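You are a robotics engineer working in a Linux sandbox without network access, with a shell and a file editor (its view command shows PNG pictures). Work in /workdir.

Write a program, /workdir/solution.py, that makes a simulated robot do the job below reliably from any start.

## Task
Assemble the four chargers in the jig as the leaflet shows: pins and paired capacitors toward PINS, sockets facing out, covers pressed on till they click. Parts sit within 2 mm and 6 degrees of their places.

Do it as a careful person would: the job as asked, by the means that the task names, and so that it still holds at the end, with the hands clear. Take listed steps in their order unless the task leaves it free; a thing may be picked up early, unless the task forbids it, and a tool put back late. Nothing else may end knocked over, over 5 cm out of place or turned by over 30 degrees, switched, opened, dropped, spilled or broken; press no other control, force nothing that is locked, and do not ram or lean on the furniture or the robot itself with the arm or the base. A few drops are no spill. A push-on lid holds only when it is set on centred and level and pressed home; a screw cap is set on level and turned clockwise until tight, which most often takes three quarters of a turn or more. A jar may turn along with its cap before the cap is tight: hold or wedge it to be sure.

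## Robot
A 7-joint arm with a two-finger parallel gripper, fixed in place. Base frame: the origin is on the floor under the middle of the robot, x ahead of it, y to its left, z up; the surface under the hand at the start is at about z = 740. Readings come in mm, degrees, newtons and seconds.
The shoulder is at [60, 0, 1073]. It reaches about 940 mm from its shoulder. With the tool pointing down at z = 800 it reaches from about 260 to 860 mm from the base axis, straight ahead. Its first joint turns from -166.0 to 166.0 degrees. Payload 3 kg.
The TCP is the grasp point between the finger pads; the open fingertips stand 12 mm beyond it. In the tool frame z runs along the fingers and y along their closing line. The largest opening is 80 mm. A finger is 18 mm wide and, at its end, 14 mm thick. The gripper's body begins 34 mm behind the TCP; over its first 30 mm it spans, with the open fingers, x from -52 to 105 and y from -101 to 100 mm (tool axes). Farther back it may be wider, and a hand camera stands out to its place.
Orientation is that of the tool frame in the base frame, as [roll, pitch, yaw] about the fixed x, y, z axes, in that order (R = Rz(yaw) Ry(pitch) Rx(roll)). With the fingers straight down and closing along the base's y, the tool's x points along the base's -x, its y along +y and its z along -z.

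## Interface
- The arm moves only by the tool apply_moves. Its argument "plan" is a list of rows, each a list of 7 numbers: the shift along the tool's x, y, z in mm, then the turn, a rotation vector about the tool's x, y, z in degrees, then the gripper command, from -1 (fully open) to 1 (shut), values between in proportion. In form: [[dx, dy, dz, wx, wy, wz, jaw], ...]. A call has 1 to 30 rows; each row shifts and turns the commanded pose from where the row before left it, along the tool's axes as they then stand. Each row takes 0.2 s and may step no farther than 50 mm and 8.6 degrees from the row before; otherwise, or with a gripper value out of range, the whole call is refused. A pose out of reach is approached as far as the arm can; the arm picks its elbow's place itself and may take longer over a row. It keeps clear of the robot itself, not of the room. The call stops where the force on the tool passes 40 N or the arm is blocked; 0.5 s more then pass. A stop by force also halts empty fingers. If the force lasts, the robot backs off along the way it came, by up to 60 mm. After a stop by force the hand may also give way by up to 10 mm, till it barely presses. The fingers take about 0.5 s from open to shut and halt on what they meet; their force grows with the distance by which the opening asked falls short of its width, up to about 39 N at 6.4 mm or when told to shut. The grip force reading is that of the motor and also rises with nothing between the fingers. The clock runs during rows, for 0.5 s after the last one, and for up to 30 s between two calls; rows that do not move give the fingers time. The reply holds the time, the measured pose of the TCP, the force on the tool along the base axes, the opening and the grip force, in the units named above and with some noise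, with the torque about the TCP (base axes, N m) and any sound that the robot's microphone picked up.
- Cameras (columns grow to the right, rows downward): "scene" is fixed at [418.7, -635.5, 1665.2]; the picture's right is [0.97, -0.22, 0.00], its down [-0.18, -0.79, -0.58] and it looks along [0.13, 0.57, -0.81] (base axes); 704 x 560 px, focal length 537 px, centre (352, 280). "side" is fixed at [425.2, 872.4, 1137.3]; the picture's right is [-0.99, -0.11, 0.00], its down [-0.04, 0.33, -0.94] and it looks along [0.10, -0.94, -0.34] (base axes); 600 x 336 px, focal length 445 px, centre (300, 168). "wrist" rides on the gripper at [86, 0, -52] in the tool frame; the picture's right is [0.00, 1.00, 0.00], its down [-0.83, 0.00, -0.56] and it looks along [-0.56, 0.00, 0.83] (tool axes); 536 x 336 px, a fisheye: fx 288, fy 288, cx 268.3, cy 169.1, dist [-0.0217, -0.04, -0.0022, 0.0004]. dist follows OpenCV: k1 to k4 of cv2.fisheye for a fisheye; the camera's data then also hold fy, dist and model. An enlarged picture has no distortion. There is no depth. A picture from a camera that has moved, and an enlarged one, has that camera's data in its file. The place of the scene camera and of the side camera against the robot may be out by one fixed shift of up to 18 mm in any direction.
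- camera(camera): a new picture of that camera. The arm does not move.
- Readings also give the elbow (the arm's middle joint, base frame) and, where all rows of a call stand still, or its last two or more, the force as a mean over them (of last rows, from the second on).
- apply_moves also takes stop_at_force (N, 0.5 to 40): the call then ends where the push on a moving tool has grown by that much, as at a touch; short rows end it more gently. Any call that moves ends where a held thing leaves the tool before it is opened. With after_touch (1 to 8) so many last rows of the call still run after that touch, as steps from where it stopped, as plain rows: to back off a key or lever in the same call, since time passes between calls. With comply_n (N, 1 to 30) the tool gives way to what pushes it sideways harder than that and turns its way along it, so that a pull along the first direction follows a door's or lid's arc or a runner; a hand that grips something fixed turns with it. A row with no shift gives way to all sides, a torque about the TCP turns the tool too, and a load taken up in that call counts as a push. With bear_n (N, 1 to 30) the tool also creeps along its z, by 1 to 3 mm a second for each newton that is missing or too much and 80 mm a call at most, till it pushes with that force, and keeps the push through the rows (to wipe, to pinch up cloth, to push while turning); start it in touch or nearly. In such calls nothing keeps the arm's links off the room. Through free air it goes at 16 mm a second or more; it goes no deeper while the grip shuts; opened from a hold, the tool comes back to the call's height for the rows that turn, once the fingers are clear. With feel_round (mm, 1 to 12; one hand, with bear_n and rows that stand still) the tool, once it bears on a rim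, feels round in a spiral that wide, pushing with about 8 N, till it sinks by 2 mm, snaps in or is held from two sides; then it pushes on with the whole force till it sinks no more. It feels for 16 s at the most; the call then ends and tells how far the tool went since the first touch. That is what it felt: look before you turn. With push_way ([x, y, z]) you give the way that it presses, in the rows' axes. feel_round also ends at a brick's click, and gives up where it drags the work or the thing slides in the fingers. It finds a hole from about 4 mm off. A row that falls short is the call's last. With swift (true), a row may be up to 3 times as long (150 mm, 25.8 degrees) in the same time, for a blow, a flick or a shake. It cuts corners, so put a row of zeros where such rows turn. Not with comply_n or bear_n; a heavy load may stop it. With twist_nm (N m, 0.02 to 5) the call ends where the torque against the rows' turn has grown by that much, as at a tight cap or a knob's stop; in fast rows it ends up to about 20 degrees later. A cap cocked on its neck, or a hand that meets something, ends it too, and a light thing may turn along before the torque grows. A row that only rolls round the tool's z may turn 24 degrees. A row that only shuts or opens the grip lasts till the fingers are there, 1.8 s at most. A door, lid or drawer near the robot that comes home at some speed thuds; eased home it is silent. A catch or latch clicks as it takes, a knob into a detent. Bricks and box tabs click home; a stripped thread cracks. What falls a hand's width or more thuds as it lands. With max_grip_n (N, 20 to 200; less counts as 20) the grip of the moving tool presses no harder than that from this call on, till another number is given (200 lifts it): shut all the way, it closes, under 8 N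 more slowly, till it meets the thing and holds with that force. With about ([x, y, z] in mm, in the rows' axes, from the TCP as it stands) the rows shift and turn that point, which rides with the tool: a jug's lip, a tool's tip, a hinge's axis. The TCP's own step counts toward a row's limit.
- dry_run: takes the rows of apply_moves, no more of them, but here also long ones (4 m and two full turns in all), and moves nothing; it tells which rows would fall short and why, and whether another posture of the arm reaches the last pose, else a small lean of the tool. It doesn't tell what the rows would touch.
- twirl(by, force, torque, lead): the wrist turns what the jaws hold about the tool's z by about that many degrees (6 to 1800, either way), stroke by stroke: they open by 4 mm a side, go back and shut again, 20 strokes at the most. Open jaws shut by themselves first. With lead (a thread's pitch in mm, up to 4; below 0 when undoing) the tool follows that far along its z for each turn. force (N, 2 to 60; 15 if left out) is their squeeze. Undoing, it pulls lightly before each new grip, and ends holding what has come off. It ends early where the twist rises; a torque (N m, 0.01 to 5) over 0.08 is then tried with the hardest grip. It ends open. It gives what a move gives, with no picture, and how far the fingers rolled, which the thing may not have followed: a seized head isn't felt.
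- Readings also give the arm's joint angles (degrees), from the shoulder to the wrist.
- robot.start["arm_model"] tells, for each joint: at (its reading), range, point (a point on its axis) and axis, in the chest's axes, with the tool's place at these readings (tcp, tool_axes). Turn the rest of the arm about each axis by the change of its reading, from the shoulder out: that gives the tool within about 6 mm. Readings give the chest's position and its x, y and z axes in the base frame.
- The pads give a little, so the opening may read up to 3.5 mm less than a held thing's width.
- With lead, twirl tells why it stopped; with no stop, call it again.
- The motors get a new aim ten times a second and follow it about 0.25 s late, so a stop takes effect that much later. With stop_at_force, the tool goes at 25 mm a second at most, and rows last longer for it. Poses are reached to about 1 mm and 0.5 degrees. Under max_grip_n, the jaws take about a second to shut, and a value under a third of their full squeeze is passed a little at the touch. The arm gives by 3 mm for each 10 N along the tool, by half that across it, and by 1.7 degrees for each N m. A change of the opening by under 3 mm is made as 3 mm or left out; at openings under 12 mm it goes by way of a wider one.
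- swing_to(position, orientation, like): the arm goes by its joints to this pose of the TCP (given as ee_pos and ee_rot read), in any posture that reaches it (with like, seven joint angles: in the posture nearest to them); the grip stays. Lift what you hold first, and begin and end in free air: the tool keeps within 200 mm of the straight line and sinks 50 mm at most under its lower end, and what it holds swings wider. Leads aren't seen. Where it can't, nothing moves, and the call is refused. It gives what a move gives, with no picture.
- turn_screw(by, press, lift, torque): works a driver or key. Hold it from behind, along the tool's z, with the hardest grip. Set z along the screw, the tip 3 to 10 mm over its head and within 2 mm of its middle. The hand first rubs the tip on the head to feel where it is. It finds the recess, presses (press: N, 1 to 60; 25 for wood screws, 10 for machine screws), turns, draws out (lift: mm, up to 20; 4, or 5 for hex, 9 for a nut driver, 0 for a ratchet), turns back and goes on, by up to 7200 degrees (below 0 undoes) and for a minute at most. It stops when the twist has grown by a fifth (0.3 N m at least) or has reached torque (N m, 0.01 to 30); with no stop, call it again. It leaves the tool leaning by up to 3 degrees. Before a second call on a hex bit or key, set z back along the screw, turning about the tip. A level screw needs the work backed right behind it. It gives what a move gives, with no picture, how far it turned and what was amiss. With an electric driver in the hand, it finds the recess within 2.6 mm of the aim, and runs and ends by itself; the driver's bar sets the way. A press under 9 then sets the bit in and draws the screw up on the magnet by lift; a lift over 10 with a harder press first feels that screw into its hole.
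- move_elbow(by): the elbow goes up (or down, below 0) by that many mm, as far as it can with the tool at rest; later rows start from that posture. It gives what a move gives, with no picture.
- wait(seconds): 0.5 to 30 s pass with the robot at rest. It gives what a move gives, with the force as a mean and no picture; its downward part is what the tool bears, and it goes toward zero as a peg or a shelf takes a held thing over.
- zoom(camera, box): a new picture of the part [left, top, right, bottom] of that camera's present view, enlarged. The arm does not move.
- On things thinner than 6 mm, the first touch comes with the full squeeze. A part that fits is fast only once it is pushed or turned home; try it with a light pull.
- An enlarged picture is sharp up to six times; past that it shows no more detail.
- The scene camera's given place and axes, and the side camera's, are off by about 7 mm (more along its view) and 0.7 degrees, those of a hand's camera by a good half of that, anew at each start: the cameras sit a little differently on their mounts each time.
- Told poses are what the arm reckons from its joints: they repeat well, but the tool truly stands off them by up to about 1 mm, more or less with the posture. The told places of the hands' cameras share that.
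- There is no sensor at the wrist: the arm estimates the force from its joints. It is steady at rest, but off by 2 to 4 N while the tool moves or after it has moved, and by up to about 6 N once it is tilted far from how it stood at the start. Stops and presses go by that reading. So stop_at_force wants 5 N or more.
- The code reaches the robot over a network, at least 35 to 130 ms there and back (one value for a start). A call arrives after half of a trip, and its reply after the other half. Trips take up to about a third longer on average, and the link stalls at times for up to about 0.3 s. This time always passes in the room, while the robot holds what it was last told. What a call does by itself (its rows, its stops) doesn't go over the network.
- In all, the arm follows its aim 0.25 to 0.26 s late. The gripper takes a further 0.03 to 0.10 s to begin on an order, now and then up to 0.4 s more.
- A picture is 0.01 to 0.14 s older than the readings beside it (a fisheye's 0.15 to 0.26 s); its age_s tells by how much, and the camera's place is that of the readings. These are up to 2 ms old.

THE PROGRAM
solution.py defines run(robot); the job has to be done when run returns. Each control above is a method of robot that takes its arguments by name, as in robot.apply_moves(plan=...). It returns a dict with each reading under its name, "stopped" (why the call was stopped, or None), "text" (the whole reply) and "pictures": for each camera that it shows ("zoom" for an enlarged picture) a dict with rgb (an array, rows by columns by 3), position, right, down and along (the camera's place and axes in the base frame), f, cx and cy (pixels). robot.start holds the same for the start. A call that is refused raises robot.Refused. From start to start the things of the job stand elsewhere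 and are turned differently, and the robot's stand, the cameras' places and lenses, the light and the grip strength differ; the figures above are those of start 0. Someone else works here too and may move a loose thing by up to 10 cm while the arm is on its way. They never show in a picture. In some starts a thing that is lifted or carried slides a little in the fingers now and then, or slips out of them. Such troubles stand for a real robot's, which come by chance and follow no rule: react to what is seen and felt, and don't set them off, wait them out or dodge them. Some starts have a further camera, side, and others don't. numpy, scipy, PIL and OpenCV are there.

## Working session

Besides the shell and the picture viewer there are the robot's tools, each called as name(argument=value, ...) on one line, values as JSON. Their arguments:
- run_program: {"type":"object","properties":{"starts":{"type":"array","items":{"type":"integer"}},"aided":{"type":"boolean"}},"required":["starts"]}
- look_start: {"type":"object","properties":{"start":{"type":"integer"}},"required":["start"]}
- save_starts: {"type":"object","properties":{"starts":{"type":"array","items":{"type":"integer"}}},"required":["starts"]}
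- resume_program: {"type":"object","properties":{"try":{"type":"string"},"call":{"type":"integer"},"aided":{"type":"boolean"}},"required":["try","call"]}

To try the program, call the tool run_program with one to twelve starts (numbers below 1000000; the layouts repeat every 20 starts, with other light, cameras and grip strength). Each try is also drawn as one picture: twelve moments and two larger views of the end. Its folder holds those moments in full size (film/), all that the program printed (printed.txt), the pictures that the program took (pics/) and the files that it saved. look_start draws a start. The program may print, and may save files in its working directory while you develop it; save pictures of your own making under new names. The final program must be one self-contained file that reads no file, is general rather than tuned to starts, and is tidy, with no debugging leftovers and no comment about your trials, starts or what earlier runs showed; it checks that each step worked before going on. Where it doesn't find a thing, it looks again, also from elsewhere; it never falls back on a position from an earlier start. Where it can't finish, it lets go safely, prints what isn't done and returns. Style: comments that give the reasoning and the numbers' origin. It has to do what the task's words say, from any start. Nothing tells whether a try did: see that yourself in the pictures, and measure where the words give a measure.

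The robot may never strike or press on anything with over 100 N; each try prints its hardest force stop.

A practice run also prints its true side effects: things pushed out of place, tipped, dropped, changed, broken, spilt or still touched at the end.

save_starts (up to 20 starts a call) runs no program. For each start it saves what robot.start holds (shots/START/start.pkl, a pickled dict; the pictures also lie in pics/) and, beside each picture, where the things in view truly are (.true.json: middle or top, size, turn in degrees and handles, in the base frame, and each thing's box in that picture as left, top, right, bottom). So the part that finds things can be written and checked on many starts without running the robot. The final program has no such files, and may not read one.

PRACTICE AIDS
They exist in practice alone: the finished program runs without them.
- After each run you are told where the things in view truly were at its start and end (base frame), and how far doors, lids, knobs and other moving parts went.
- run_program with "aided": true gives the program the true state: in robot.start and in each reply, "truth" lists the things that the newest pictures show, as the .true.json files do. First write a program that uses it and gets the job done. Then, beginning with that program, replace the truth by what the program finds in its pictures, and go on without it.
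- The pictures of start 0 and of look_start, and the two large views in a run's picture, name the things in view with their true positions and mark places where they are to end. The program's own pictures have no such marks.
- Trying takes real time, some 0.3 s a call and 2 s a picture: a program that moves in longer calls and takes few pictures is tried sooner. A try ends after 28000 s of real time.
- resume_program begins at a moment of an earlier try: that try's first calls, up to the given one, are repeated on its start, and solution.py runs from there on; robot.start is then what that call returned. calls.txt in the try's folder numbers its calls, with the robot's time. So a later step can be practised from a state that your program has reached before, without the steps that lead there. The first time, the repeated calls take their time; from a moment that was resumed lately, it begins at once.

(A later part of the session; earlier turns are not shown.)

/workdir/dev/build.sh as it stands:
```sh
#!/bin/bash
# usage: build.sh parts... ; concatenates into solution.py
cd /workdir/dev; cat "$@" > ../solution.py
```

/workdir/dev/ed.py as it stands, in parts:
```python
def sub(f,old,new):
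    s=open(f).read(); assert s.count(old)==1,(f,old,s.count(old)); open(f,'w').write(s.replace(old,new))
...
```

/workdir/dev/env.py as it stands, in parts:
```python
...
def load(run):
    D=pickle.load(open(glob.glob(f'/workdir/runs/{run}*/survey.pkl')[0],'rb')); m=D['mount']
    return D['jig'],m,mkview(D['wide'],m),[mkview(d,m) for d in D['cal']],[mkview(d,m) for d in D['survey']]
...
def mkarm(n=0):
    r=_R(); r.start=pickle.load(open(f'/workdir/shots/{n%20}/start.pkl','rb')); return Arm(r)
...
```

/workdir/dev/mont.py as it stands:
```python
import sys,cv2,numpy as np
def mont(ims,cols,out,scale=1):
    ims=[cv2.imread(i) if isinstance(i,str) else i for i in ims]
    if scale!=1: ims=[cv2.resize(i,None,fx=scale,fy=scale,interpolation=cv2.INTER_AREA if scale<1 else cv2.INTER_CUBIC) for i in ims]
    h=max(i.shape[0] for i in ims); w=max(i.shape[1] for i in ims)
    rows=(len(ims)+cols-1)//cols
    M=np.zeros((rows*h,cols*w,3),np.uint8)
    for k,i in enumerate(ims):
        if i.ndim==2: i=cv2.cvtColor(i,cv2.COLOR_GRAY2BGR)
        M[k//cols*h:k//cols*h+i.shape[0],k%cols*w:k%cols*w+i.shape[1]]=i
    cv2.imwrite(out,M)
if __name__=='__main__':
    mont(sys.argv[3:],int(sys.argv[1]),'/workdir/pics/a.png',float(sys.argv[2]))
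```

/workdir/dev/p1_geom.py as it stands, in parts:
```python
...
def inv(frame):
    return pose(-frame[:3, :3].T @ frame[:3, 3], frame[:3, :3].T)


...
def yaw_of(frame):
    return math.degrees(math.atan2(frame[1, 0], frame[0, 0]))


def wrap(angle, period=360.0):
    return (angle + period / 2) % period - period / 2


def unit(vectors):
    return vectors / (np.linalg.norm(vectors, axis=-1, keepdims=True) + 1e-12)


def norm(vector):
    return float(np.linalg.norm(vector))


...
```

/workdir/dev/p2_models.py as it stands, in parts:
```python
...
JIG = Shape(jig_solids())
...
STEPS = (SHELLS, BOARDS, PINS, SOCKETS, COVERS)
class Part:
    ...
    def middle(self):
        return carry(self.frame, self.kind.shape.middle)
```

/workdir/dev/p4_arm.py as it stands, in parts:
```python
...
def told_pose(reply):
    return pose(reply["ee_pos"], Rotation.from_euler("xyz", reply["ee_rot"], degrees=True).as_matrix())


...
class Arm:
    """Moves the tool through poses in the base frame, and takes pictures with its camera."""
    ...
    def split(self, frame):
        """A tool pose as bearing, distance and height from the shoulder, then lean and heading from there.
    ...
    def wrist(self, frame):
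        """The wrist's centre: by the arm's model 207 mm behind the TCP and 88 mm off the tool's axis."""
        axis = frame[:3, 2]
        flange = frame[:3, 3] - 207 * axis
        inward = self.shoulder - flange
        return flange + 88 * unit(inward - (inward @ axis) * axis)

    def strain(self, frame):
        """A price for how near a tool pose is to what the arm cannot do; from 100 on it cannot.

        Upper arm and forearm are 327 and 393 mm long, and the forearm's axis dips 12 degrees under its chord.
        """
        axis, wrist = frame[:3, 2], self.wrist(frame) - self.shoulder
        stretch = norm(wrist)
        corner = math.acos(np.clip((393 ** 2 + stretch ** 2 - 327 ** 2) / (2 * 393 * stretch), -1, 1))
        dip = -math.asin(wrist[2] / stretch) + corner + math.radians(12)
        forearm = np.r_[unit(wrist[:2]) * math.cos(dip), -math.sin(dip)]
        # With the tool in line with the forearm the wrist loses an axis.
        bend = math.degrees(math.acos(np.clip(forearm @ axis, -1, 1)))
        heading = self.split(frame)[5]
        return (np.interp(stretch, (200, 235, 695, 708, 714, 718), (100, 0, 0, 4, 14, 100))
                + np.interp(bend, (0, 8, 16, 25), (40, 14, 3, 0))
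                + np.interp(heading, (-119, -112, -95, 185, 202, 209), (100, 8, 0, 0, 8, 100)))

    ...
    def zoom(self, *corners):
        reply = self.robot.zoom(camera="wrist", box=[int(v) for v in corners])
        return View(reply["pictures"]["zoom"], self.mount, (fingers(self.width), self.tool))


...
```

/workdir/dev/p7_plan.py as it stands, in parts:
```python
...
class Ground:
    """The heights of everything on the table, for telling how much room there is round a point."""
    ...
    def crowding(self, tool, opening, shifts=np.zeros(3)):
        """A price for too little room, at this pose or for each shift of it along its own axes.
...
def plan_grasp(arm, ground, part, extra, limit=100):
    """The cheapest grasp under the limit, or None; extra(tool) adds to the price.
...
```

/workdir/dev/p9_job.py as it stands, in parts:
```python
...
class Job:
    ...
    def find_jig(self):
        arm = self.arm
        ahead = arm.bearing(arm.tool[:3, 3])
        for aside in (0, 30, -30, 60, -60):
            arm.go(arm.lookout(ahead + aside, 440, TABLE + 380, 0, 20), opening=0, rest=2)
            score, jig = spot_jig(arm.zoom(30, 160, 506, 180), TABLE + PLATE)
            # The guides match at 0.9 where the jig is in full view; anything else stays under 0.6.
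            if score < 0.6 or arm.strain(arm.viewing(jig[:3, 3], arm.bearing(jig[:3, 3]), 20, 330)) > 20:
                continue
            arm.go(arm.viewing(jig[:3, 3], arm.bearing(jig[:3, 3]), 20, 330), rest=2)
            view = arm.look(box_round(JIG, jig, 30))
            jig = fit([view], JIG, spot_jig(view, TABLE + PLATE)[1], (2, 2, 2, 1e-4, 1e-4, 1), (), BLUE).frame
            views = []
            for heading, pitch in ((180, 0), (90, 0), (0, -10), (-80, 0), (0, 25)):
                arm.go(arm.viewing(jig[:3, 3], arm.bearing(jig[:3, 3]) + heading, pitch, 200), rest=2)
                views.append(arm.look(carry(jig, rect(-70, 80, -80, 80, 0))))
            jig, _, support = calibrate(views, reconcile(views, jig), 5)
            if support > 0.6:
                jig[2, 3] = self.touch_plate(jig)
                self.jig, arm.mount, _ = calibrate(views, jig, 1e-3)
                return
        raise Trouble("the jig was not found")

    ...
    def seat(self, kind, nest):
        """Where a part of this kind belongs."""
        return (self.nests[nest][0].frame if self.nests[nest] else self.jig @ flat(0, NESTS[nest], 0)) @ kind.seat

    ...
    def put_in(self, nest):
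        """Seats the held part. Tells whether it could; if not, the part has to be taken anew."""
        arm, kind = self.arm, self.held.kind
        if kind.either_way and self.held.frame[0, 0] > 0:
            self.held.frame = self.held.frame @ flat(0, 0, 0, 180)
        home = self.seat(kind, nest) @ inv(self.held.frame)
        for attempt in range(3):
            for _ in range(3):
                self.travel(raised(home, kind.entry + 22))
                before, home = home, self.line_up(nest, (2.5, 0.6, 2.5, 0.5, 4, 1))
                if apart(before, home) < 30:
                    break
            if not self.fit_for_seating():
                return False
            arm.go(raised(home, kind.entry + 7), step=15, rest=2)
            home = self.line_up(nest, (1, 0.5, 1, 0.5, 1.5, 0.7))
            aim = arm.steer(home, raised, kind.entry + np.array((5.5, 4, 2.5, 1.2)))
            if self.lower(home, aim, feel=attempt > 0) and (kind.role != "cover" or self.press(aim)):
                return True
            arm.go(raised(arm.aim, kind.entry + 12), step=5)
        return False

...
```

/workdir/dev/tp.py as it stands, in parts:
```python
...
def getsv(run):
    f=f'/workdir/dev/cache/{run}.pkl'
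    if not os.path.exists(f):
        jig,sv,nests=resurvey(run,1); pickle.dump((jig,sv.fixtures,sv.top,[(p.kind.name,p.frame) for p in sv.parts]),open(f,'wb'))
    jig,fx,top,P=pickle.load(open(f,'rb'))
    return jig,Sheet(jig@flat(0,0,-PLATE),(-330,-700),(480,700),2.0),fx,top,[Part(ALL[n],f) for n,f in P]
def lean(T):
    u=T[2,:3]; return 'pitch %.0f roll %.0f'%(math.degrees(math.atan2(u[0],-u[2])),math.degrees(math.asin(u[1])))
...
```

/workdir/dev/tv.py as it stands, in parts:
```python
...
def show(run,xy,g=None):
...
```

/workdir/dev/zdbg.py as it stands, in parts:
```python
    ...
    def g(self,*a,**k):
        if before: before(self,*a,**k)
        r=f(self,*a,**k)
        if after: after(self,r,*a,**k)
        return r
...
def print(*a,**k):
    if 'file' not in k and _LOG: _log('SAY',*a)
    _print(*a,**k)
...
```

```bash
cd /workdir/runs/021_start69; ls; sed -n 1,80p log.txt | cut -c1-170; cat /workdir/dev/env.py /workdir/dev/th.py /workdir/dev/tp.py /workdir/dev/tv.py
```

```text
calls.txt
f002_inspect.jpg
f003.pkl
f003_inspect.jpg
f004.pkl
f004_inspect.jpg
film
film.png
hunt1.pkl
hunt2.pkl
hunt3.pkl
log.txt
pics
printed.txt
solution.py
survey1.pkl
survey2.pkl
[4 6]    fit 1 find_jig_jig 0.93 | -0.2 -0.2 -0.2 -0.0 0.0 0.0
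[17 35]   ! stopped in row 6: the force on the tool passed its   0.0 [599. -70. 762.]
[17 37]     mv touch_plate z 762.5 err [0. 0. 0.] 0.0 F [0.0, -1.5, -0.9] 0.0
[18 39]     mv touch_plate z 762.4 err [-0.4  0.3  3.6] 0.2 F [-6.5, -0.5, 10.2] 0.0
[19 41] jig 599.8 -70.7 750.4 -0.0 -0.0 -0.1 mount 1.4 -3.5 -1.3 -0.3 0.1 0.0
[58 81] survey 20 of 20 []
[58 81] ==  board
[61 107]    fit 2 inspect 0.68 | 0.3 -0.7 -0.3 -0.0 -0.0 0.0
[61 107]  grip [ 723. -446.  750.] price 11 at [-9. -3. 25.] line 0 pitch -8 roll -0 w 18
[63 110]    steered [-0.14  0.16 -0.1 ] [0.08 0.21 0.26]
[66 114]   picked w 17.3
[69 118]   ! stopped in row 8: the force on the tool changed by   17.3 [ 547. -330.  766.]
[69 121]     mv set_down z 765.8 err [0. 0. 0.] 0.0 F [1.0, -1.2, 0.8] 17.3
[71 124]  SET DOWN 541.1 -338.6 738.8 0.0 -0.0 -140.0 pitch -8 roll -0
[71 124] SAY OK board
[71 124] ==  black socket block
[73 146]    fit 3 inspect 0.74 | -0.1 -0.8 0.3 0.0 -0.0 0.3
[73 146]  PINCH [886. 171. 750.] price 52 at [  3. -12.  23.] line 90 pitch -12 roll 18 w 15
[75 163]    steered [-0.26  0.7   0.19] [ 0.   -0.1   0.12]
[77 166] SAY the fingers missed the black socket block
[87 186] HUNT 1 black socket block 4 views ('off', array([80., 26., -1.]), 'up', array([-0.02,  0.02,  1.  ])) 0.75 17s
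[87 186] SAY the black socket block cannot be reached
[129 253] survey 19 of 20 ['black socket block']
[140 296] HUNT 2 black socket block 5 views None 0.29 27s
[151 351] HUNT 3 black socket block 5 views None 0.28 27s
[153 383]    fit 4 inspect 0.81 | -0.2 0.8 0.1 -0.0 -0.0 -1.4
[153 383]  grip [822.  57. 750.] price 3 at [ 2.  0. 26.] line 0 pitch 12 roll -0 w 34
[155 385]    steered [-0.08  0.22  0.16] [-0.    0.   -0.21]
[158 390]   picked w 33.1
[161 395]   ! stopped in row 8: the force on the tool changed by   33.1 [672. 236. 765.]
[161 397]     mv set_down z 765.4 err [0. 0. 0.] 0.0 F [1.9, -1.9, -1.0] 33.1
[163 400]  SET DOWN 670.5 237.1 740.4 -0.0 0.0 -40.0 pitch 12 roll 0
[163 400] SAY OK black socket block
import sys,os,glob,pickle,json,time
sys.path.insert(0,'/workdir/dev')
for _p in sorted(glob.glob('/workdir/dev/p[0-9]_*.py')): exec(compile(open(_p).read(),_p,'exec'))
from mont import mont
np.set_printoptions(suppress=True,precision=2,linewidth=160)
def f6(F): return np.r_[F[:3,3],turn_of(F)].round(2).tolist()
def mkview(d,mount,width=0):
    v=View.__new__(View); v.rgb=cv2.imdecode(d['rgb'],1); v.f=d['f']; v.centre=d['centre']; v.told=d['told']; v.frame=v.told@mount
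    v.soft=cv2.GaussianBlur(v.rgb.astype(np.float32),(0,0),0.8); v.hand=(fingers(d.get('width',width)),d['tool']); return v
def load(run):
    D=pickle.load(open(glob.glob(f'/workdir/runs/{run}*/survey.pkl')[0],'rb')); m=D['mount']
    return D['jig'],m,mkview(D['wide'],m),[mkview(d,m) for d in D['cal']],[mkview(d,m) for d in D['survey']]
def draw(view,shape,frame,others=(),ground=ANY,im=None,col=(0,255,0),up=1):
    if im is None: im=cv2.resize(view.rgb[...,::-1].copy(),None,fx=up,fy=up,interpolation=cv2.INTER_CUBIC)
    p,a,_=shape.samples(max(.5,3*view.grain(carry(frame,shape.middle)))); p,a=carry(frame,p),a@frame[:3,:3].T
    ok=view.holds(view.project(p),4); p,a=p[ok],a[ok]
    for u,v in (view.project(p[visible_edges(view.place,p,a,[(shape,frame),view.hand,*others],ground)[0]])+.5)*up-.5: im[int(round(v)),int(round(u))]=col
    return im
def truth(i):
    T={}
    for f in glob.glob(f'/workdir/shots/{i%20}/pics/*.true.json'):
        for t in json.load(open(f))['things']: T[(t['name'],tuple(t['centre']))]=t
    return list(T.values())
def load2(run,k=1):
    D=pickle.load(open(glob.glob(f'/workdir/runs/{run}*/survey{k}.pkl')[0],'rb')); m=D['mount']
    return D['jig'],m,[mkview(d,m) for d in D['survey']],D
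def crops(S,P,n=6,r=45,size=220):
    out=[]
    for v in best_views(S,np.array(P,float),n):
        c=v.project(np.array(P,float)); h=r/v.grain(np.array(P,float)); M=np.array([[size/2/h,0,size/2-c[0]*size/2/h],[0,size/2/h,size/2-c[1]*size/2/h]])
        out.append(cv2.warpAffine(v.rgb[...,::-1].copy(),M,(size,size),flags=cv2.INTER_CUBIC))
    return out
ALL={k.name:k for st in STEPS for k in st.values()}
class _R: pass
def mkarm(n=0):
    r=_R(); r.start=pickle.load(open(f'/workdir/shots/{n%20}/start.pkl','rb')); return Arm(r)
def resurvey(run,k=1):
    jig,m,S,D=load2(run,k); nests=[[Part(ALL[n],f) for n,f in N] for N in D['nests']]
    want=[st[c] for c,N in zip(COLOURS,nests) for st in STEPS[len(N):]]
    sv=Survey(S,jig,want); return jig,sv,nests
from env import *
def loadh(f):
    D=pickle.load(open(f,'rb')); V=[mkview(d,D['mount']) for d in D['survey']]; jig=D['jig']
    B=[(JIG,jig)]+[(ALL[n].shape,F) for n,F in D['loose']+sum(D['nests'],[])]
    return D,V,ALL[D['kind']],Sheet(jig@flat(0,0,-PLATE),(-330,-700),(480,700),2.0),B
def overlay(V,kind,F,B,n=3,size=200):
    out=[]
    for v in V[:n]:
        im=draw(v,kind.shape,F,B,BLUE,up=2); P=carry(F,kind.shape.middle); c=v.project(P)*2+.5; h=2*(kind.shape.radius+8)/v.grain(P)
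        out.append(cv2.warpAffine(im,np.array([[size/2/h,0,size/2-c[0]*size/2/h],[0,size/2/h,size/2-c[1]*size/2/h]]),(size,size),flags=cv2.INTER_AREA))
    return out
if __name__=='__main__':
    D,V,kind,sheet,B=loadh('/workdir/runs/018_start24/drop2.pkl'); t=time.time(); W=postures(kind); print(W.axes.shape,W.shown.sum(1).mean(),time.time()-t)
    F=hunt(V,kind,D['at'][:3,3],sheet,B); print(time.time()-t,F is not None and f6(F))
    ims=overlay(V,kind,F,B,4) if F is not None else []
    jig,sv,nests=resurvey('016_start0',2); kind=ALL['round pin block']; P=np.array([704,-167,753.]); V=best_views(sv.views,P,4); B=[(JIG,jig)]+[p.body for p in sv.parts+sum(nests,[])]
    t=time.time(); F=hunt(V,kind,P+(30,20,0),sv.sheet,B); print(time.time()-t,F is not None and f6(F))
    ims+=overlay(V,kind,F,B,4) if F is not None else []
    mont(ims,4,'/workdir/pics/a.png')
from env import *
def getsv(run):
    f=f'/workdir/dev/cache/{run}.pkl'
    if not os.path.exists(f):
        jig,sv,nests=resurvey(run,1); pickle.dump((jig,sv.fixtures,sv.top,[(p.kind.name,p.frame) for p in sv.parts]),open(f,'wb'))
    jig,fx,top,P=pickle.load(open(f,'rb'))
    return jig,Sheet(jig@flat(0,0,-PLATE),(-330,-700),(480,700),2.0),fx,top,[Part(ALL[n],f) for n,f in P]
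def lean(T):
    u=T[2,:3]; return 'pitch %.0f roll %.0f'%(math.degrees(math.atan2(u[0],-u[2])),math.degrees(math.asin(u[1])))
RUNS=['016_start0','018_start24','018_start25','018_start28']+[f'020_start{n}' for n in (41,43,46,47,49,50,52)]
if __name__=='__main__':
  os.makedirs('/workdir/dev/cache',exist_ok=True); arm=mkarm()
  for run in sys.argv[1:] or RUNS:
    jig,sheet,fx,top,parts=getsv(run); order=[k for st in STEPS for k in st.values()]
    parts.sort(key=lambda p:order.index(p.kind))
    for n,p in enumerate(parts):
        G=Ground(sheet,[(JIG,jig)]+[q.body for q in parts[n+1:]],fx); t=time.time(); g=plan_grasp(arm,G,p,lambda T:0); t=time.time()-t
        if g is None: print(run[-2:],p.kind.name,p.middle[:2].round(),'NONE')
        elif g.price>8:
            r=inv(p.frame)@g.tool
            print(run[-2:],p.kind.name,p.middle[:2].round(),'price %.0f'%g.price,'at',r[:3,3].round(),'line %.0f'%wrap(math.degrees(math.atan2(-r[0,1],r[1,1])),180),lean(g.tool),'w %.0f/%.0f strain %.0f crowd %.0f %.0fs'%(g.width,g.opening,arm.strain(g.tool),G.crowding(g.tool,g.opening),t))
from tp import *
from meas import grid
def show(run,xy,g=None):
    jig,sheet,fx,top,parts=getsv(run); _,m,S,D=load2(run,1); p=min(parts,key=lambda p:norm(p.middle[:2]-xy))
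    c=carry(inv(jig),p.middle); T=jig@flat(0,0,-PLATE); res=.9
    a,b=np.meshgrid(np.arange(c[0]+150,c[0]-120,-res),np.arange(c[1]+150,c[1]-150,-res),indexing='ij'); P=carry(T,np.stack([a,b,a*0],-1))
    v=min([v for v in S if v.holds(v.project(p.middle),60)],key=lambda v:norm(v.place[:2]-p.middle[:2]-(20,0)))
    im=cv2.remap(v.rgb[...,::-1].copy(),v.project(P).astype(np.float32),None,cv2.INTER_LINEAR)
    H=cv2.remap(fx,sheet.cells(P).astype(np.float32),None,cv2.INTER_NEAREST)
    for lv,col in ((1,(0,255,0)),(46,(0,255,255)),(100,(0,0,255))): im[cv2.Canny((H>lv).astype(np.uint8)*255,60,100)>0]=col
    if g is not None:
        for q in carry(inv(T)@g.tool,np.vstack([finger_points(g.opening),HAND])): cv2.circle(im,(int((c[1]+150-q[1])/res),int((c[0]+150-q[0])/res)),1,(255,0,255),-1)
    return im
if __name__=='__main__':
    mont([show(*a) for a in (('018_start24',(745,-543)),('018_start24',(849,135)),('018_start25',(864,267)),('018_start28',(869,170)),('020_start43',(844,-252)),('020_start49',(886,172)),('020_start50',(887,247)),('020_start52',(848,-343)),('016_start0',(751,-443)))],3,'/workdir/pics/a.png')
```

```bash
cd /workdir/runs/021_start69; ls pics | tail -60 | head -40; grep -n '' calls.txt | sed -n 70,90p | cut -c1-260; cd /workdir/dev; python3 -c "
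from env import *
ims=[cv2.imread('/workdir/runs/021_start69/f003_inspect.jpg')]
print(ims[0].shape)
"
```

```text
124_zoom.json
124_zoom.png
126_zoom.json
126_zoom.png
127_zoom.json
127_zoom.png
130_zoom.json
130_zoom.png
131_zoom.json
131_zoom.png
133_zoom.json
133_zoom.png
134_zoom.json
134_zoom.png
136_zoom.json
136_zoom.png
137_zoom.json
137_zoom.png
140_zoom.json
140_zoom.png
141_zoom.json
141_zoom.png
143_zoom.json
143_zoom.png
144_zoom.json
144_zoom.png
146_zoom.json
146_zoom.png
147_zoom.json
147_zoom.png
149_zoom.json
149_zoom.png
150_zoom.json
150_zoom.png
152_zoom.json
152_zoom.png
153_zoom.json
153_zoom.png
157_zoom.json
157_zoom.png
70:70 122.4 s apply_moves
71:71 124.2 s apply_moves
72:72 146.1 s apply_moves
73:73 146.2 s zoom
74:74 161.6 s apply_moves
75:75 162.7 s apply_moves
76:76 164.5 s apply_moves
77:77 166.0 s apply_moves
78:78 167.7 s apply_moves
79:79 169.4 s apply_moves
80:80 172.2 s apply_moves
81:81 172.3 s zoom
82:82 176.0 s apply_moves
83:83 176.1 s zoom
84:84 179.3 s apply_moves
85:85 179.5 s zoom
86:86 186.0 s apply_moves
87:87 186.1 s zoom
88:88 205.4 s apply_moves
89:89 212.3 s apply_moves
90:90 215.8 s apply_moves
(536, 536, 3)
```

View /workdir/runs/021_start69/f003_inspect.jpg

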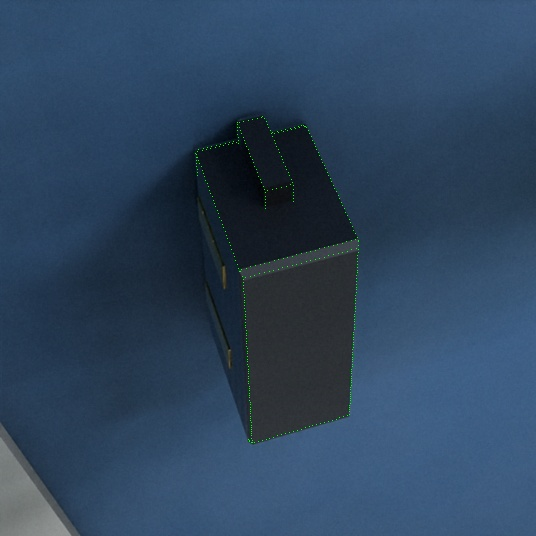

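```bash
cd /workdir/dev; cat > t11.py <<'E'
from tv import *
arm=mkarm()
ims=[]
for run,xy in (('020_start49',(886,172)),('020_start50',(887,247)),('018_start24',(849,135)),('018_start28',(869,170))):
    jig,sheet,fx,top,parts=getsv(run); order=[k for st in STEPS for k in st.values()]
    parts.sort(key=lambda p:order.index(p.kind))
    n=int(np.argmin([norm(p.middle[:2]-xy) for p in parts])); p=parts[n]
    G=Ground(sheet,[(JIG,jig)]+[q.body for q in parts[n+1:]],fx); g=plan_grasp(arm,G,p,lambda T:0)
    r=inv(p.frame)@g.tool
    print(run[-2:],p.kind.name,p.middle[:2].round(),'yaw %.0f'%yaw_of(p.frame),'price %.0f'%g.price,'at',r[:3,3].round(),'line %.0f'%wrap(math.degrees(math.atan2(-r[0,1],r[1,1])),180),lean(g.tool),'head %.0f'%arm.split(g.tool)[5],'w %.0f/%.0f strain %.0f crowd %.0f'%(g.width,g.opening,arm.strain(g.tool),G.crowding(g.tool,g.opening)), 'stretch %.0f'%norm(arm.wrist(g.tool)-arm.shoulder))
    ims.append(show(run,xy,g))
mont(ims,4,'/workdir/pics/a.png')
E
python3 t11.py
```

```text
49 black socket block [886. 172.] yaw -100 price 42 at [  3. -14.  26.] line -83 pitch -24 roll 18 head -18 w 15/31 strain 1 crowd 7 stretch 678
50 black socket block [887. 247.] yaw -6 price 45 at [ -5. -11.  25.] line 90 pitch 0 roll -26 head 67 w 14/30 strain 4 crowd 0 stretch 708
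24 black socket block [849. 135.] yaw -159 price 35 at [ 3. 20. 20.] line 75 pitch -12 roll -6 head 89 w 15/31 strain 3 crowd 5 stretch 704
28 round pin block [869. 170.] yaw 146 price 49 at [19. -2. 20.] line -67 pitch -18 roll -6 head 68 w 57/73 strain 10 crowd 9 stretch 712
```

View /workdir/pics/a.png

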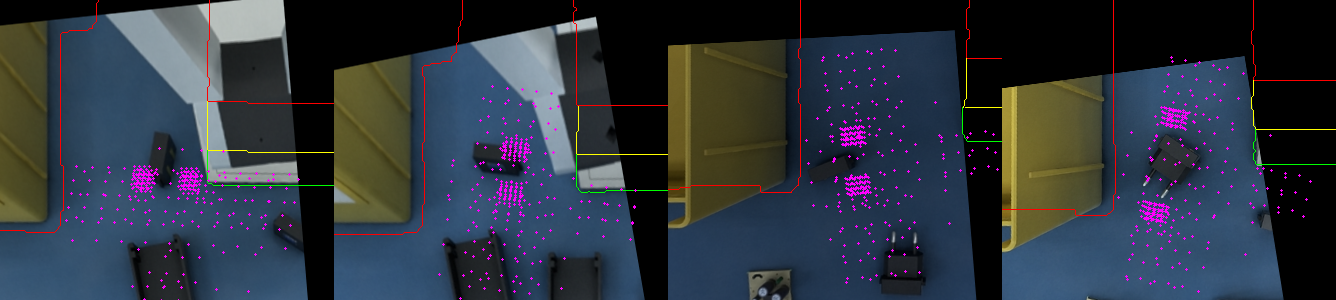

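```bash
cd /workdir/dev; cat > x6.py <<'E'

def run(robot):
    arm=Arm(robot) if 'wrist' in robot.start['pictures'] else None
    print(robot.start['width'],robot.start['ee_pos'],robot.start['force'])
    n=0
    def shot():
        nonlocal n
        r=robot.zoom(camera='wrist',box=[208,150,328,270]); cv2.imwrite('s%d.png'%n,r['pictures']['zoom']['rgb'][...,::-1]); n+=1
    shot()
    for w in (24,20,16,12,0):
        r=robot.apply_moves(plan=[[0,0,0,0,0,0,1-w/40]]*3); print(w,r['width'],r['finger_force'],r['force']); shot()
E
./build.sh p[1-8]_*.py x6.py; head -c 600 /workdir/runs/021_start69/pics/073_zoom.json 2>/dev/null
```

```text
(no output)
```

resume_program(try="021_start69", call=76)

```text
start 69: the program ran to its end; ended at 172 s after 11 calls; force stops 1, the hardest at 40 N; side effects: ch leaflet is still touched; picture: runs/022_start69/film.png
truly, at the start (base frame, mm): white lower shell middle [498.0, 140.0, 747.0], turned -91.0 degrees; charger board middle [463.0, 324.0, 749.0], turned 142.0 degrees; flat pin block middle [483.0, 6.0, 749.0], turned -17.0 degrees; white socket block middle [503.0, -243.0, 749.0], turned -77.0 degrees; white lower shell middle [549.0, 235.0, 747.0], turned -95.0 degrees; charger board middle [440.0, -423.0, 749.0], turned 67.0 degrees; flat pin block middle [620.0, -282.0, 749.0], turned 99.0 degrees; white socket block middle [736.0, -167.0, 749.0], turned 172.0 degrees; black lower shell middle [619.0, 148.0, 747.0], turned -90.0 degrees; charger board middle [642.0, 365.0, 749.0], turned 146.0 degrees; round pin block middle [475.0, -85.0, 749.0], turned -53.0 degrees; black socket block middle [886.0, 172.0, 749.0], turned -10.0 degrees; black lower shell middle [765.0, 169.0, 747.0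], turned 101.0 degrees; charger board middle [724.0, -445.0, 749.0], turned 133.0 degrees; round pin block middle [786.0, -31.0, 749.0], turned -41.0 degrees; black socket block middle [822.0, 58.0, 749.0], turned 57.0 degrees
truly, at the end (base frame, mm): white lower shell middle [498.0, 140.0, 747.0], turned -91.0 degrees; charger board middle [463.0, 324.0, 749.0], turned 142.0 degrees; flat pin block middle [483.0, 6.0, 749.0], turned -17.0 degrees; white socket block middle [503.0, -243.0, 749.0], turned -77.0 degrees; white lower shell middle [549.0, 235.0, 747.0], turned -95.0 degrees; charger board middle [440.0, -423.0, 749.0], turned 67.0 degrees; flat pin block middle [620.0, -282.0, 749.0], turned 99.0 degrees; white socket block middle [736.0, -167.0, 749.0], turned 172.0 degrees; black lower shell middle [619.0, 148.0, 747.0], turned -90.0 degrees; charger board middle [642.0, 365.0, 749.0], turned 146.0 degrees; round pin block middle [475.0, -85.0, 749.0], turned -53.0 degrees; black socket block middle [966.0, 198.0, 749.0], turned -1.0 degrees; black lower shell middle [765.0, 169.0, 747.0], turned 101.0 degrees; charger board middle [543.0, -337.0, 749.0], turned 130.0 degrees; round pin block middle [786.0, -31.0, 749.0], turned -41.0 degrees; black socket block middle [822.0, 58.0, 749.0], turned 57.0 degrees
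29.3 [873.4, 170.2, 763.7] [1.0, -2.0, 0.9]
24 24.3 0.2 [1.1, -2.3, -0.5]
20 20.4 0.0 [1.6, -2.2, -0.2]
16 16.3 0.1 [-0.7, -3.1, -1.2]
12 12.3 0.3 [0.3, -3.2, -0.9]
0 0.0 21.5 [0.4, -3.2, -1.3]
```

```bash
cd /workdir/dev; python3 -c "
from env import *
mont([cv2.resize(cv2.imread('/workdir/runs/022_start69/s%d.png'%n),(300,300)) for n in (0,2,4)]+[cv2.resize(cv2.imread(f),(377,300)) for f in sorted(glob.glob('/workdir/runs/022_start69/film/*'))[-1:]],4,'/workdir/pics/a.png')
print(sorted(os.listdir('/workdir/runs/022_start69/film')))
"
```

```text
['00_0s.png', '01_14s.png', '02_29s.png', '03_35s.png', '04_47s.png', '05_58s.png', '06_70s.png', '07_81s.png', '08_113s.png', '09_121s.png', '10_162s.png', '11_172s.png']
```

View /workdir/pics/a.png

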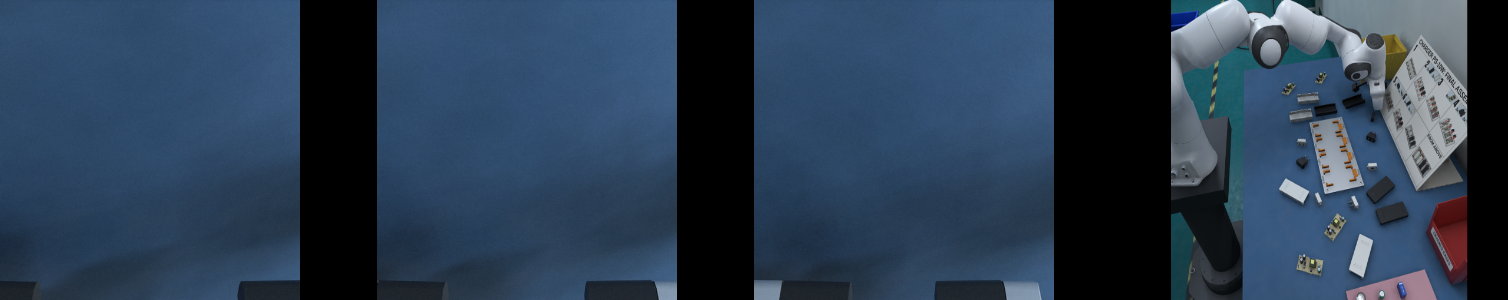

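```bash
cd /workdir/dev; cat > x6.py <<'E'

def run(robot):
    print(robot.start['width'],robot.start['ee_pos'],robot.start['ee_rot'],robot.start['force'])
    r=robot.camera(camera='wrist'); cv2.imwrite('s0.png',r['pictures']['wrist']['rgb'][...,::-1])
E
./build.sh p[1-8]_*.py x6.py
```

```text
(no output)
```

resume_program(try="021_start69", call=74)

```text
start 69: the program ran to its end; ended at 162 s after 1 calls; force stops 1, the hardest at 40 N; side effects: none; picture: runs/023_start69/film.png
truly, at the start (base frame, mm): white lower shell middle [498.0, 140.0, 747.0], turned -91.0 degrees; charger board middle [463.0, 324.0, 749.0], turned 142.0 degrees; flat pin block middle [483.0, 6.0, 749.0], turned -17.0 degrees; white socket block middle [503.0, -243.0, 749.0], turned -77.0 degrees; white lower shell middle [549.0, 235.0, 747.0], turned -95.0 degrees; charger board middle [440.0, -423.0, 749.0], turned 67.0 degrees; flat pin block middle [620.0, -282.0, 749.0], turned 99.0 degrees; white socket block middle [736.0, -167.0, 749.0], turned 172.0 degrees; black lower shell middle [619.0, 148.0, 747.0], turned -90.0 degrees; charger board middle [642.0, 365.0, 749.0], turned 146.0 degrees; round pin block middle [475.0, -85.0, 749.0], turned -53.0 degrees; black socket block middle [886.0, 172.0, 749.0], turned -10.0 degrees; black lower shell middle [765.0, 169.0, 747.0], turned 101.0 degrees; charger board middle [724.0, -445.0, 749.0], turned 133.0 degrees; round pin block middle [786.0, -31.0, 749.0], turned -41.0 degrees; black socket block middle [822.0, 58.0, 749.0], turned 57.0 degrees
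truly, at the end (base frame, mm): white lower shell middle [498.0, 140.0, 747.0], turned -91.0 degrees; charger board middle [463.0, 324.0, 749.0], turned 142.0 degrees; flat pin block middle [483.0, 6.0, 749.0], turned -17.0 degrees; white socket block middle [503.0, -243.0, 749.0], turned -77.0 degrees; white lower shell middle [549.0, 235.0, 747.0], turned -95.0 degrees; charger board middle [440.0, -423.0, 749.0], turned 67.0 degrees; flat pin block middle [620.0, -282.0, 749.0], turned 99.0 degrees; white socket block middle [736.0, -167.0, 749.0], turned 172.0 degrees; black lower shell middle [619.0, 148.0, 747.0], turned -90.0 degrees; charger board middle [642.0, 365.0, 749.0], turned 146.0 degrees; round pin block middle [475.0, -85.0, 749.0], turned -53.0 degrees; black socket block middle [966.0, 198.0, 749.0], turned -1.0 degrees; black lower shell middle [765.0, 169.0, 747.0], turned 101.0 degrees; charger board middle [543.0, -337.0, 749.0], turned 130.0 degrees; round pin block middle [786.0, -31.0, 749.0], turned -41.0 degrees; black socket block middle [822.0, 58.0, 749.0], turned 57.0 degrees
29.3 [864.7, 161.8, 793.3] [161.6, 11.5, 166.3] [0.9, -2.1, -1.6]
```

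```bash
cd /workdir/runs; sed -n 1,40p 021_start68/log.txt | cut -c1-170 | sed -n 5,26p; echo; sed -n 1,45p 021_start64/log.txt | cut -c1-170
```

```text
[61 85] ==  round pin block
[63 118]    fit 2 inspect 0.70 | 0.8 0.9 -0.7 0.0 -0.0 0.1
[63 118]  PINCH [870. 167. 750.] price 38 at [21.  8. 16.] line 60 pitch 48 roll 0 w 57
[65 132]    steered [-0.09 -0.09 -0.65] [ 0.13 -0.27  0.09]
[68 136]   picked w 55.3
[71 141]   ! None  OOR 55.3 [648. 264. 781.]
[71 142]     mv set_down z 781.2 err [0. 0. 0.] 0.0 F [0.8, -1.4, 0.5] 55.3
[73 144]   ! None  OOR 67.3 [638. 261. 794.]
[73 145] SAY the arm was stopped: out of reach
[83 172] HUNT 1 round pin block 4 views ('off', array([ 1., -1., -1.]), 'up', array([-0.01,  0.02,  1.  ])) 0.72 18s
[84 192]  grip [655. 266. 749.] price 0 at [ 0.  0. 24.] line 0 pitch 1 roll 0 w 34
[86 194]    steered [-0.24 -0.02 -0.1 ] [-0.07 -0.19  0.25]
[89 198]   picked w 32.9
[92 203]     mv set_down z 764.0 err [0.2 0.5 2.3] 0.4 F [0.1, -1.5, 6.0] 32.9
[93 205]     mv set_opening z 764.1 err [0.3 0.4 2.4] 0.4 F [0.7, -2.5, 1.0] 45.0
[94 207]  SET DOWN 668.0 255.7 740.2 -0.0 0.0 140.0 pitch 0 roll -0
[94 207] SAY OK round pin block
[94 207] ==  black socket block
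[96 215]    fit 3 inspect 0.75 | -0.7 -0.2 -0.2 0.0 -0.0 -0.8
[96 215]  PINCH [ 824. -327.  750.] price 19 at [-4. -2. 15.] line 30 pitch 18 roll 0 w 36
[98 220]    steered [ 0.62 -0.22  0.38] [-0.12 -0.16  0.12]
[101 224]   picked w 34.9

[8 13]    fit 1 find_jig_jig 0.92 | 1.5 0.1 -3.1 -0.0 0.0 -0.4
[21 41]   ! stopped in row 7: the force on the tool passed its   0.0 [ 600. -169.  762.]
[21 43]     mv touch_plate z 762.5 err [0. 0. 0.] 0.0 F [-1.7, -1.1, 1.2] 0.0
[22 45]     mv touch_plate z 762.3 err [ 0.  -0.4  3.3] 0.0 F [-4.3, -0.1, 8.6] 0.0
[23 47] jig 600.5 -169.0 750.3 -0.0 -0.0 -0.1 mount -1.6 -1.6 -4.1 -0.0 0.3 -0.3
[62 84] survey 20 of 20 []
[62 84] ==  board
[64 120]    fit 2 inspect 0.82 | 0.9 0.1 0.2 -0.0 -0.0 0.0
[64 120]  PINCH [ 745. -542.  750.] price 30 at [33.  4. 24.] line 45 pitch 24 roll 0 w 9
[66 130]    steered [-0.16  0.03  0.12] [-0.01 -0.14 -0.01]
[69 135]   picked w 8.9
[72 141]   ! stopped in row 8: the force on the tool changed by   8.9 [ 493. -505.  764.]
[72 144]     mv set_down z 764.2 err [0. 0. 0.] 0.0 F [-0.1, -2.2, 0.8] 8.9
[74 147]  SET DOWN 461.7 -516.7 738.7 0.0 0.0 15.0 pitch 24 roll -0
[76 151]    fit 3 inspect 0.29 | -0.0 2.1 -0.2 0.0 0.0 -6.0
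[76 151] SAY the board is not where it was
[85 173] HUNT 1 board 4 views ('off', array([-0.,  5., -0.]), 'up', array([-0., -0.,  1.])) 0.81 10s
[86 187]  grip [ 461. -512.  750.] price 1 at [-8. -3. 24.] line 0 pitch -0 roll 0 w 18
[88 189]    steered [-0.01  0.3  -0.29] [-0.06  0.05 -0.05]
[91 193]   picked w 17.0
[94 196]   ! stopped in row 8: the force on the tool changed by   17.0 [ 439. -520.  764.]
[94 198]     mv set_down z 763.8 err [0. 0. 0.] 0.0 F [-0.1, -0.5, 1.4] 17.0
[96 202]  SET DOWN 445.7 -516.6 738.7 0.0 0.0 0.0 pitch -0 roll -0
[96 202] SAY OK board
[96 202] ==  black socket block
[98 217]    fit 4 inspect 0.68 | 0.4 0.2 0.0 -0.0 -0.0 0.0
[98 217]  PINCH [850. 135. 750.] price 37 at [ 3. 20. 20.] line 75 pitch -12 roll -6 w 15
[100 226]    steered [ 0.21  0.15 -0.15] [-0.03 -0.07 -0.02]
[103 230]   picked w 11.8
[106 235]   ! stopped in row 7: the force on the tool changed by   11.8 [694.  87. 768.]
[106 237]     mv set_down z 768.0 err [0. 0. 0.] 0.0 F [-0.1, -1.1, 1.6] 11.8
[108 240]  SET DOWN 687.1 106.9 740.3 -0.0 0.0 -155.0 pitch -12 roll -5
[110 245]    fit 5 inspect 0.25 | -3.7 -1.0 0.1 -0.0 0.0 -4.4
[110 245] SAY the black socket block is not where it was
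[121 269] HUNT 2 black socket block 5 views ('off', array([ 5.,  3., -0.]), 'up', array([0., 0., 1.])) 0.76 9s
[122 281]  grip [692. 110. 750.] price 0 at [ 0. -0. 24.] line -0 pitch -0 roll 0 w 34
[124 283]    steered [-0.81  0.04  0.29] [0.01 0.03 0.01]
[127 287]   picked w 32.9
[130 293]     mv set_down z 764.3 err [-0.2  0.7  2. ] 0.5 F [-2.8, -2.0, 5.2] 32.9
[131 295]     mv set_opening z 764.4 err [-0.2  0.8  2.1] 0.5 F [-1.2, -1.6, 0.7] 44.8
[132 296]  SET DOWN 687.1 106.9 740.3 0.0 -0.0 180.0 pitch 0 roll -0
[132 296] SAY OK black socket block
```

```bash
cd /workdir/dev; cat > x6.py <<'E'

def run(robot):
    print(robot.start['text'])
    print({k:v for k,v in robot.start.items() if k not in('text','pictures')})
    r=robot.dry_run(plan=[[0,0,10,0,0,0,0],[0,0,300,0,0,0,0]]); print(r)
    r=robot.dry_run(plan=[[0,0,-10,0,0,0,0]]); print(r)
E
./build.sh p[1-8]_*.py x6.py; python3 -c "
import pickle
s=pickle.load(open('/workdir/shots/8/start.pkl','rb')); print(s['arm_model'])"
```

```text
{'at': [22.84, -23.2, -52.11, 140.48, -21.92, 56.32, -14.37], 'range': [[-164.0, 164.0], [-99.0, 99.0], [-164.0, 164.0], [6.0, 174.0], [-164.0, 164.0], [-33.0, 179.0], [-209.0, 119.0]], 'point': [[60.0, 0.0, 0.0], [60.0, 0.0, 0.0], [-54.7, -48.3, 290.4], [13.5, -90.3, 310.4], [356.5, -209.5, 160.9], [356.5, -209.5, 160.9], [441.7, -231.2, 53.8]], 'axis': [[0.0, 0.0, 1.0], [-0.3881, 0.9216, 0.0], [-0.3631, -0.1529, 0.9191], [0.4302, 0.8475, 0.3109], [0.806, -0.2055, -0.5551], [0.2473, 0.9689, 0.0004], [-0.0006, 0.0006, -1.0]], 'slides': [False, False, False, False, False, False, False], 'tcp': [441.6, -231.2, -46.2], 'tool_axes': [[-1.0, -0.0008, 0.0006], [-0.0008, 1.0, 0.0006], [-0.0006, 0.0006, -1.0]]}
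```

resume_program(try="021_start68", call=71)

```text
start 68: the program ran to its end; ended at 143 s after 2 calls; force stops 0; side effects: ch plug2 is still touched; picture: runs/024_start68/film.png
truly, at the start (base frame, mm): white lower shell middle [481.0, 34.0, 747.0], turned 155.0 degrees; charger board middle [586.0, 328.0, 749.0], turned -50.0 degrees; flat pin block middle [818.0, -146.0, 749.0], turned -82.0 degrees; white socket block middle [717.0, -99.0, 749.0], turned 69.0 degrees; white lower shell middle [614.0, 147.0, 747.0], turned 30.0 degrees; charger board middle [454.0, -480.0, 749.0], turned -93.0 degrees; flat pin block middle [800.0, -25.0, 749.0], turned -30.0 degrees; white socket block middle [797.0, -225.0, 749.0], turned 59.0 degrees; black lower shell middle [726.0, 76.0, 747.0], turned -4.0 degrees; charger board middle [727.0, 208.0, 749.0], turned -13.0 degrees; round pin block middle [870.0, 168.0, 749.0], turned 56.0 degrees; black socket block middle [822.0, 70.0, 749.0], turned -105.0 degrees; black lower shell middle [722.0, 365.0, 747.0], turned -95.0 degrees; charger board middle [673.0, -505.0, 749.0], turned 101.0 degrees; round pin block middle [739.0, -168.0, 749.0], turned 88.0 degrees; black socket block middle [824.0, -327.0, 749.0], turned 22.0 degrees
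truly, at the end (base frame, mm): white lower shell middle [481.0, 34.0, 747.0], turned 155.0 degrees; charger board middle [586.0, 328.0, 749.0], turned -50.0 degrees; flat pin block middle [818.0, -146.0, 749.0], turned -82.0 degrees; white socket block middle [717.0, -99.0, 749.0], turned 69.0 degrees; white lower shell middle [614.0, 147.0, 747.0], turned 30.0 degrees; charger board middle [454.0, -480.0, 749.0], turned -93.0 degrees; flat pin block middle [800.0, -25.0, 749.0], turned -30.0 degrees; white socket block middle [797.0, -225.0, 749.0], turned 59.0 degrees; black lower shell middle [726.0, 76.0, 747.0], turned -4.0 degrees; charger board middle [727.0, 208.0, 749.0], turned -13.0 degrees; round pin block middle [655.0, 268.0, 775.0], turned 50.0 degrees; black socket block middle [822.0, 70.0, 749.0], turned -105.0 degrees; black lower shell middle [722.0, 365.0, 747.0], turned -95.0 degrees; charger board middle [673.0, -505.0, 749.0], turned 101.0 degrees; round pin block middle [739.0, -168.0, 749.0], turned 88.0 degrees; black socket block middle [824.0, -327.0, 749.0], turned 22.0 degrees
time: 142.5
ee_pos: [647.8, 264.3, 781.4]
ee_rot: [179.9, -44.1, 19.9]
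force: [0.8, -1.4, 0.5]
wrist_torque: [0.11, 0.55, -0.23]
width: 55.3
finger_force: 39.9
joint angles: [32.5, 46.7, -7.4, 123.0, 2.5, -33.2, -173.0]
elbow: [306.9, 144.9, 1230.2]
out of reach, approached as far as the arm can: row 3 (row 3: joint 6 at its end (1 is at the shoulder); short by 6.0 mm and 0.0 degrees)
joints allow a turn about the tool's z of: [310.0, -60.0]
chest position: [0.1, 0.1, 1073.0]
chest axes: [[1.0, 0.0, 0.0], [0.0, 1.0, 0.0], [0.0, 0.0, 1.0]]
{'stopped': None, 'time': 142.5, 'ee_pos': [647.8, 264.3, 781.4], 'ee_rot': [179.9, -44.1, 19.9], 'force': [0.8, -1.4, 0.5], 'wrist_torque': [0.11, 0.55, -0.23], 'width': 55.3, 'finger_force': 39.9, 'joint angles': [32.5, 46.7, -7.4, 123.0, 2.5, -33.2, -173.0], 'elbow': [306.9, 144.9, 1230.2], 'out of reach, approached as far as the arm can': 'row 3 (row 3: joint 6 at its end (1 is at the shoulder); short by 6.0 mm and 0.0 degrees)', "joints allow a turn about the tool's z of": [310.0, -60.0], 'chest position': [0.1, 0.1, 1073.0], 'chest axes': [[1.0, 0.0, 0.0], [0.0, 1.0, 0.0], [0.0, 0.0, 1.0]], 'arm_model': {'at': [27.16, -20.15, 1.88, 139.43, 0.75, 60.71, 28.53], 'range': [[-164.0, 164.0], [-99.0, 99.0], [-164.0, 164.0], [6.0, 174.0], [-164.0, 164.0], [-33.0, 179.0], [-209.0, 119.0]], 'point': [[60.0, 0.0, 0.0], [60.0, 0.0, 0.0], [-36.9, -49.7, 296.7], [30.8, -12.0, 325.1], [359.9, 168.4, 209.2], [359.9, 168.4, 209.2], [437.2, 210.5, 102.2]], 'axis': [[0.0, 0.0, 1.0], [-0.4564, 0.8898, 0.0], [-0.3066, -0.1573, 0.9388], [-0.4836, 0.8752, -0.0113], [0.7661, 0.417, -0.4891], [-0.478, 0.8783, 0.0001], [0.0001, 0.0001, -1.0]], 'slides': [False, False, False, False, False, False, False], 'tcp': [437.2, 210.5, 2.2], 'tool_axes': [[-1.0, -0.0006, -0.0001], [-0.0006, 1.0, 0.0001], [0.0001, 0.0001, -1.0]]}}
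{'stopped': None, 'text': 'would fall short: row 2 (row 2: joint 2 at its end (1 is at the shoulder); short by 69.0 mm and 0.0 degrees; no clear posture reaches the last pose from here)', 'would fall short': 'row 2 (row 2: joint 2 at its end (1 is at the shoulder); short by 69.0 mm and 0.0 degrees; no clear posture reaches the last pose from here)', 'pictures': {}}
{'stopped': None, 'text': 'every row is in reach', 'every row is in reach': '', 'pictures': {}}
```

```bash
cd /workdir/dev; cat ed.py; python3 - <<'E'
exec(open('ed.py').read())
sub('p4_arm.py','''        # With the tool in line with the forearm the wrist loses an axis.
        bend = math.degrees(math.acos(np.clip(forearm @ axis, -1, 1)))
''','''        # With the tool in line with the forearm the wrist loses an axis, and it bends back by 33 degrees at most.
        bend = math.degrees(math.acos(np.clip(forearm @ axis, -1, 1)))
        back = math.degrees(math.asin(np.r_[unit(wrist[:2]) * math.sin(dip), math.cos(dip)] @ axis))
''')
sub('p4_arm.py','''                + np.interp(bend, (0, 8, 16, 25), (40, 14, 3, 0))
''','''                + np.interp(bend, (0, 8, 16, 25), (40, 14, 3, 0)) + np.interp(back, (0, 22, 30), (0, 20, 100))
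''')
sub('p9_job.py','''        arm = self.arm
        arm.sounds = ""
        for depth''','''        arm = self.arm
        for depth''')
sub('p9_job.py','''        home = self.seat(kind, nest) @ inv(self.held.frame)
        for attempt''','''        home, arm.sounds = self.seat(kind, nest) @ inv(self.held.frame), ""
        for attempt''')
E
python3 -c "
from env import *
a=mkarm(8); T=told_pose(dict(ee_pos=[647.8,264.3,781.4],ee_rot=[179.9,-44.1,19.9])); print(a.strain(T))"
./build.sh p[1-9]_*.py zdbg.py
```

```text
def sub(f,old,new):
    s=open(f).read(); assert s.count(old)==1,(f,old,s.count(old)); open(f,'w').write(s.replace(old,new))
def between(f,a,b,new):
    s=open(f).read(); i=s.index(a); j=s.index(b,i) if b else len(s); open(f,'w').write(s[:i]+new+s[j:])
100.0
```

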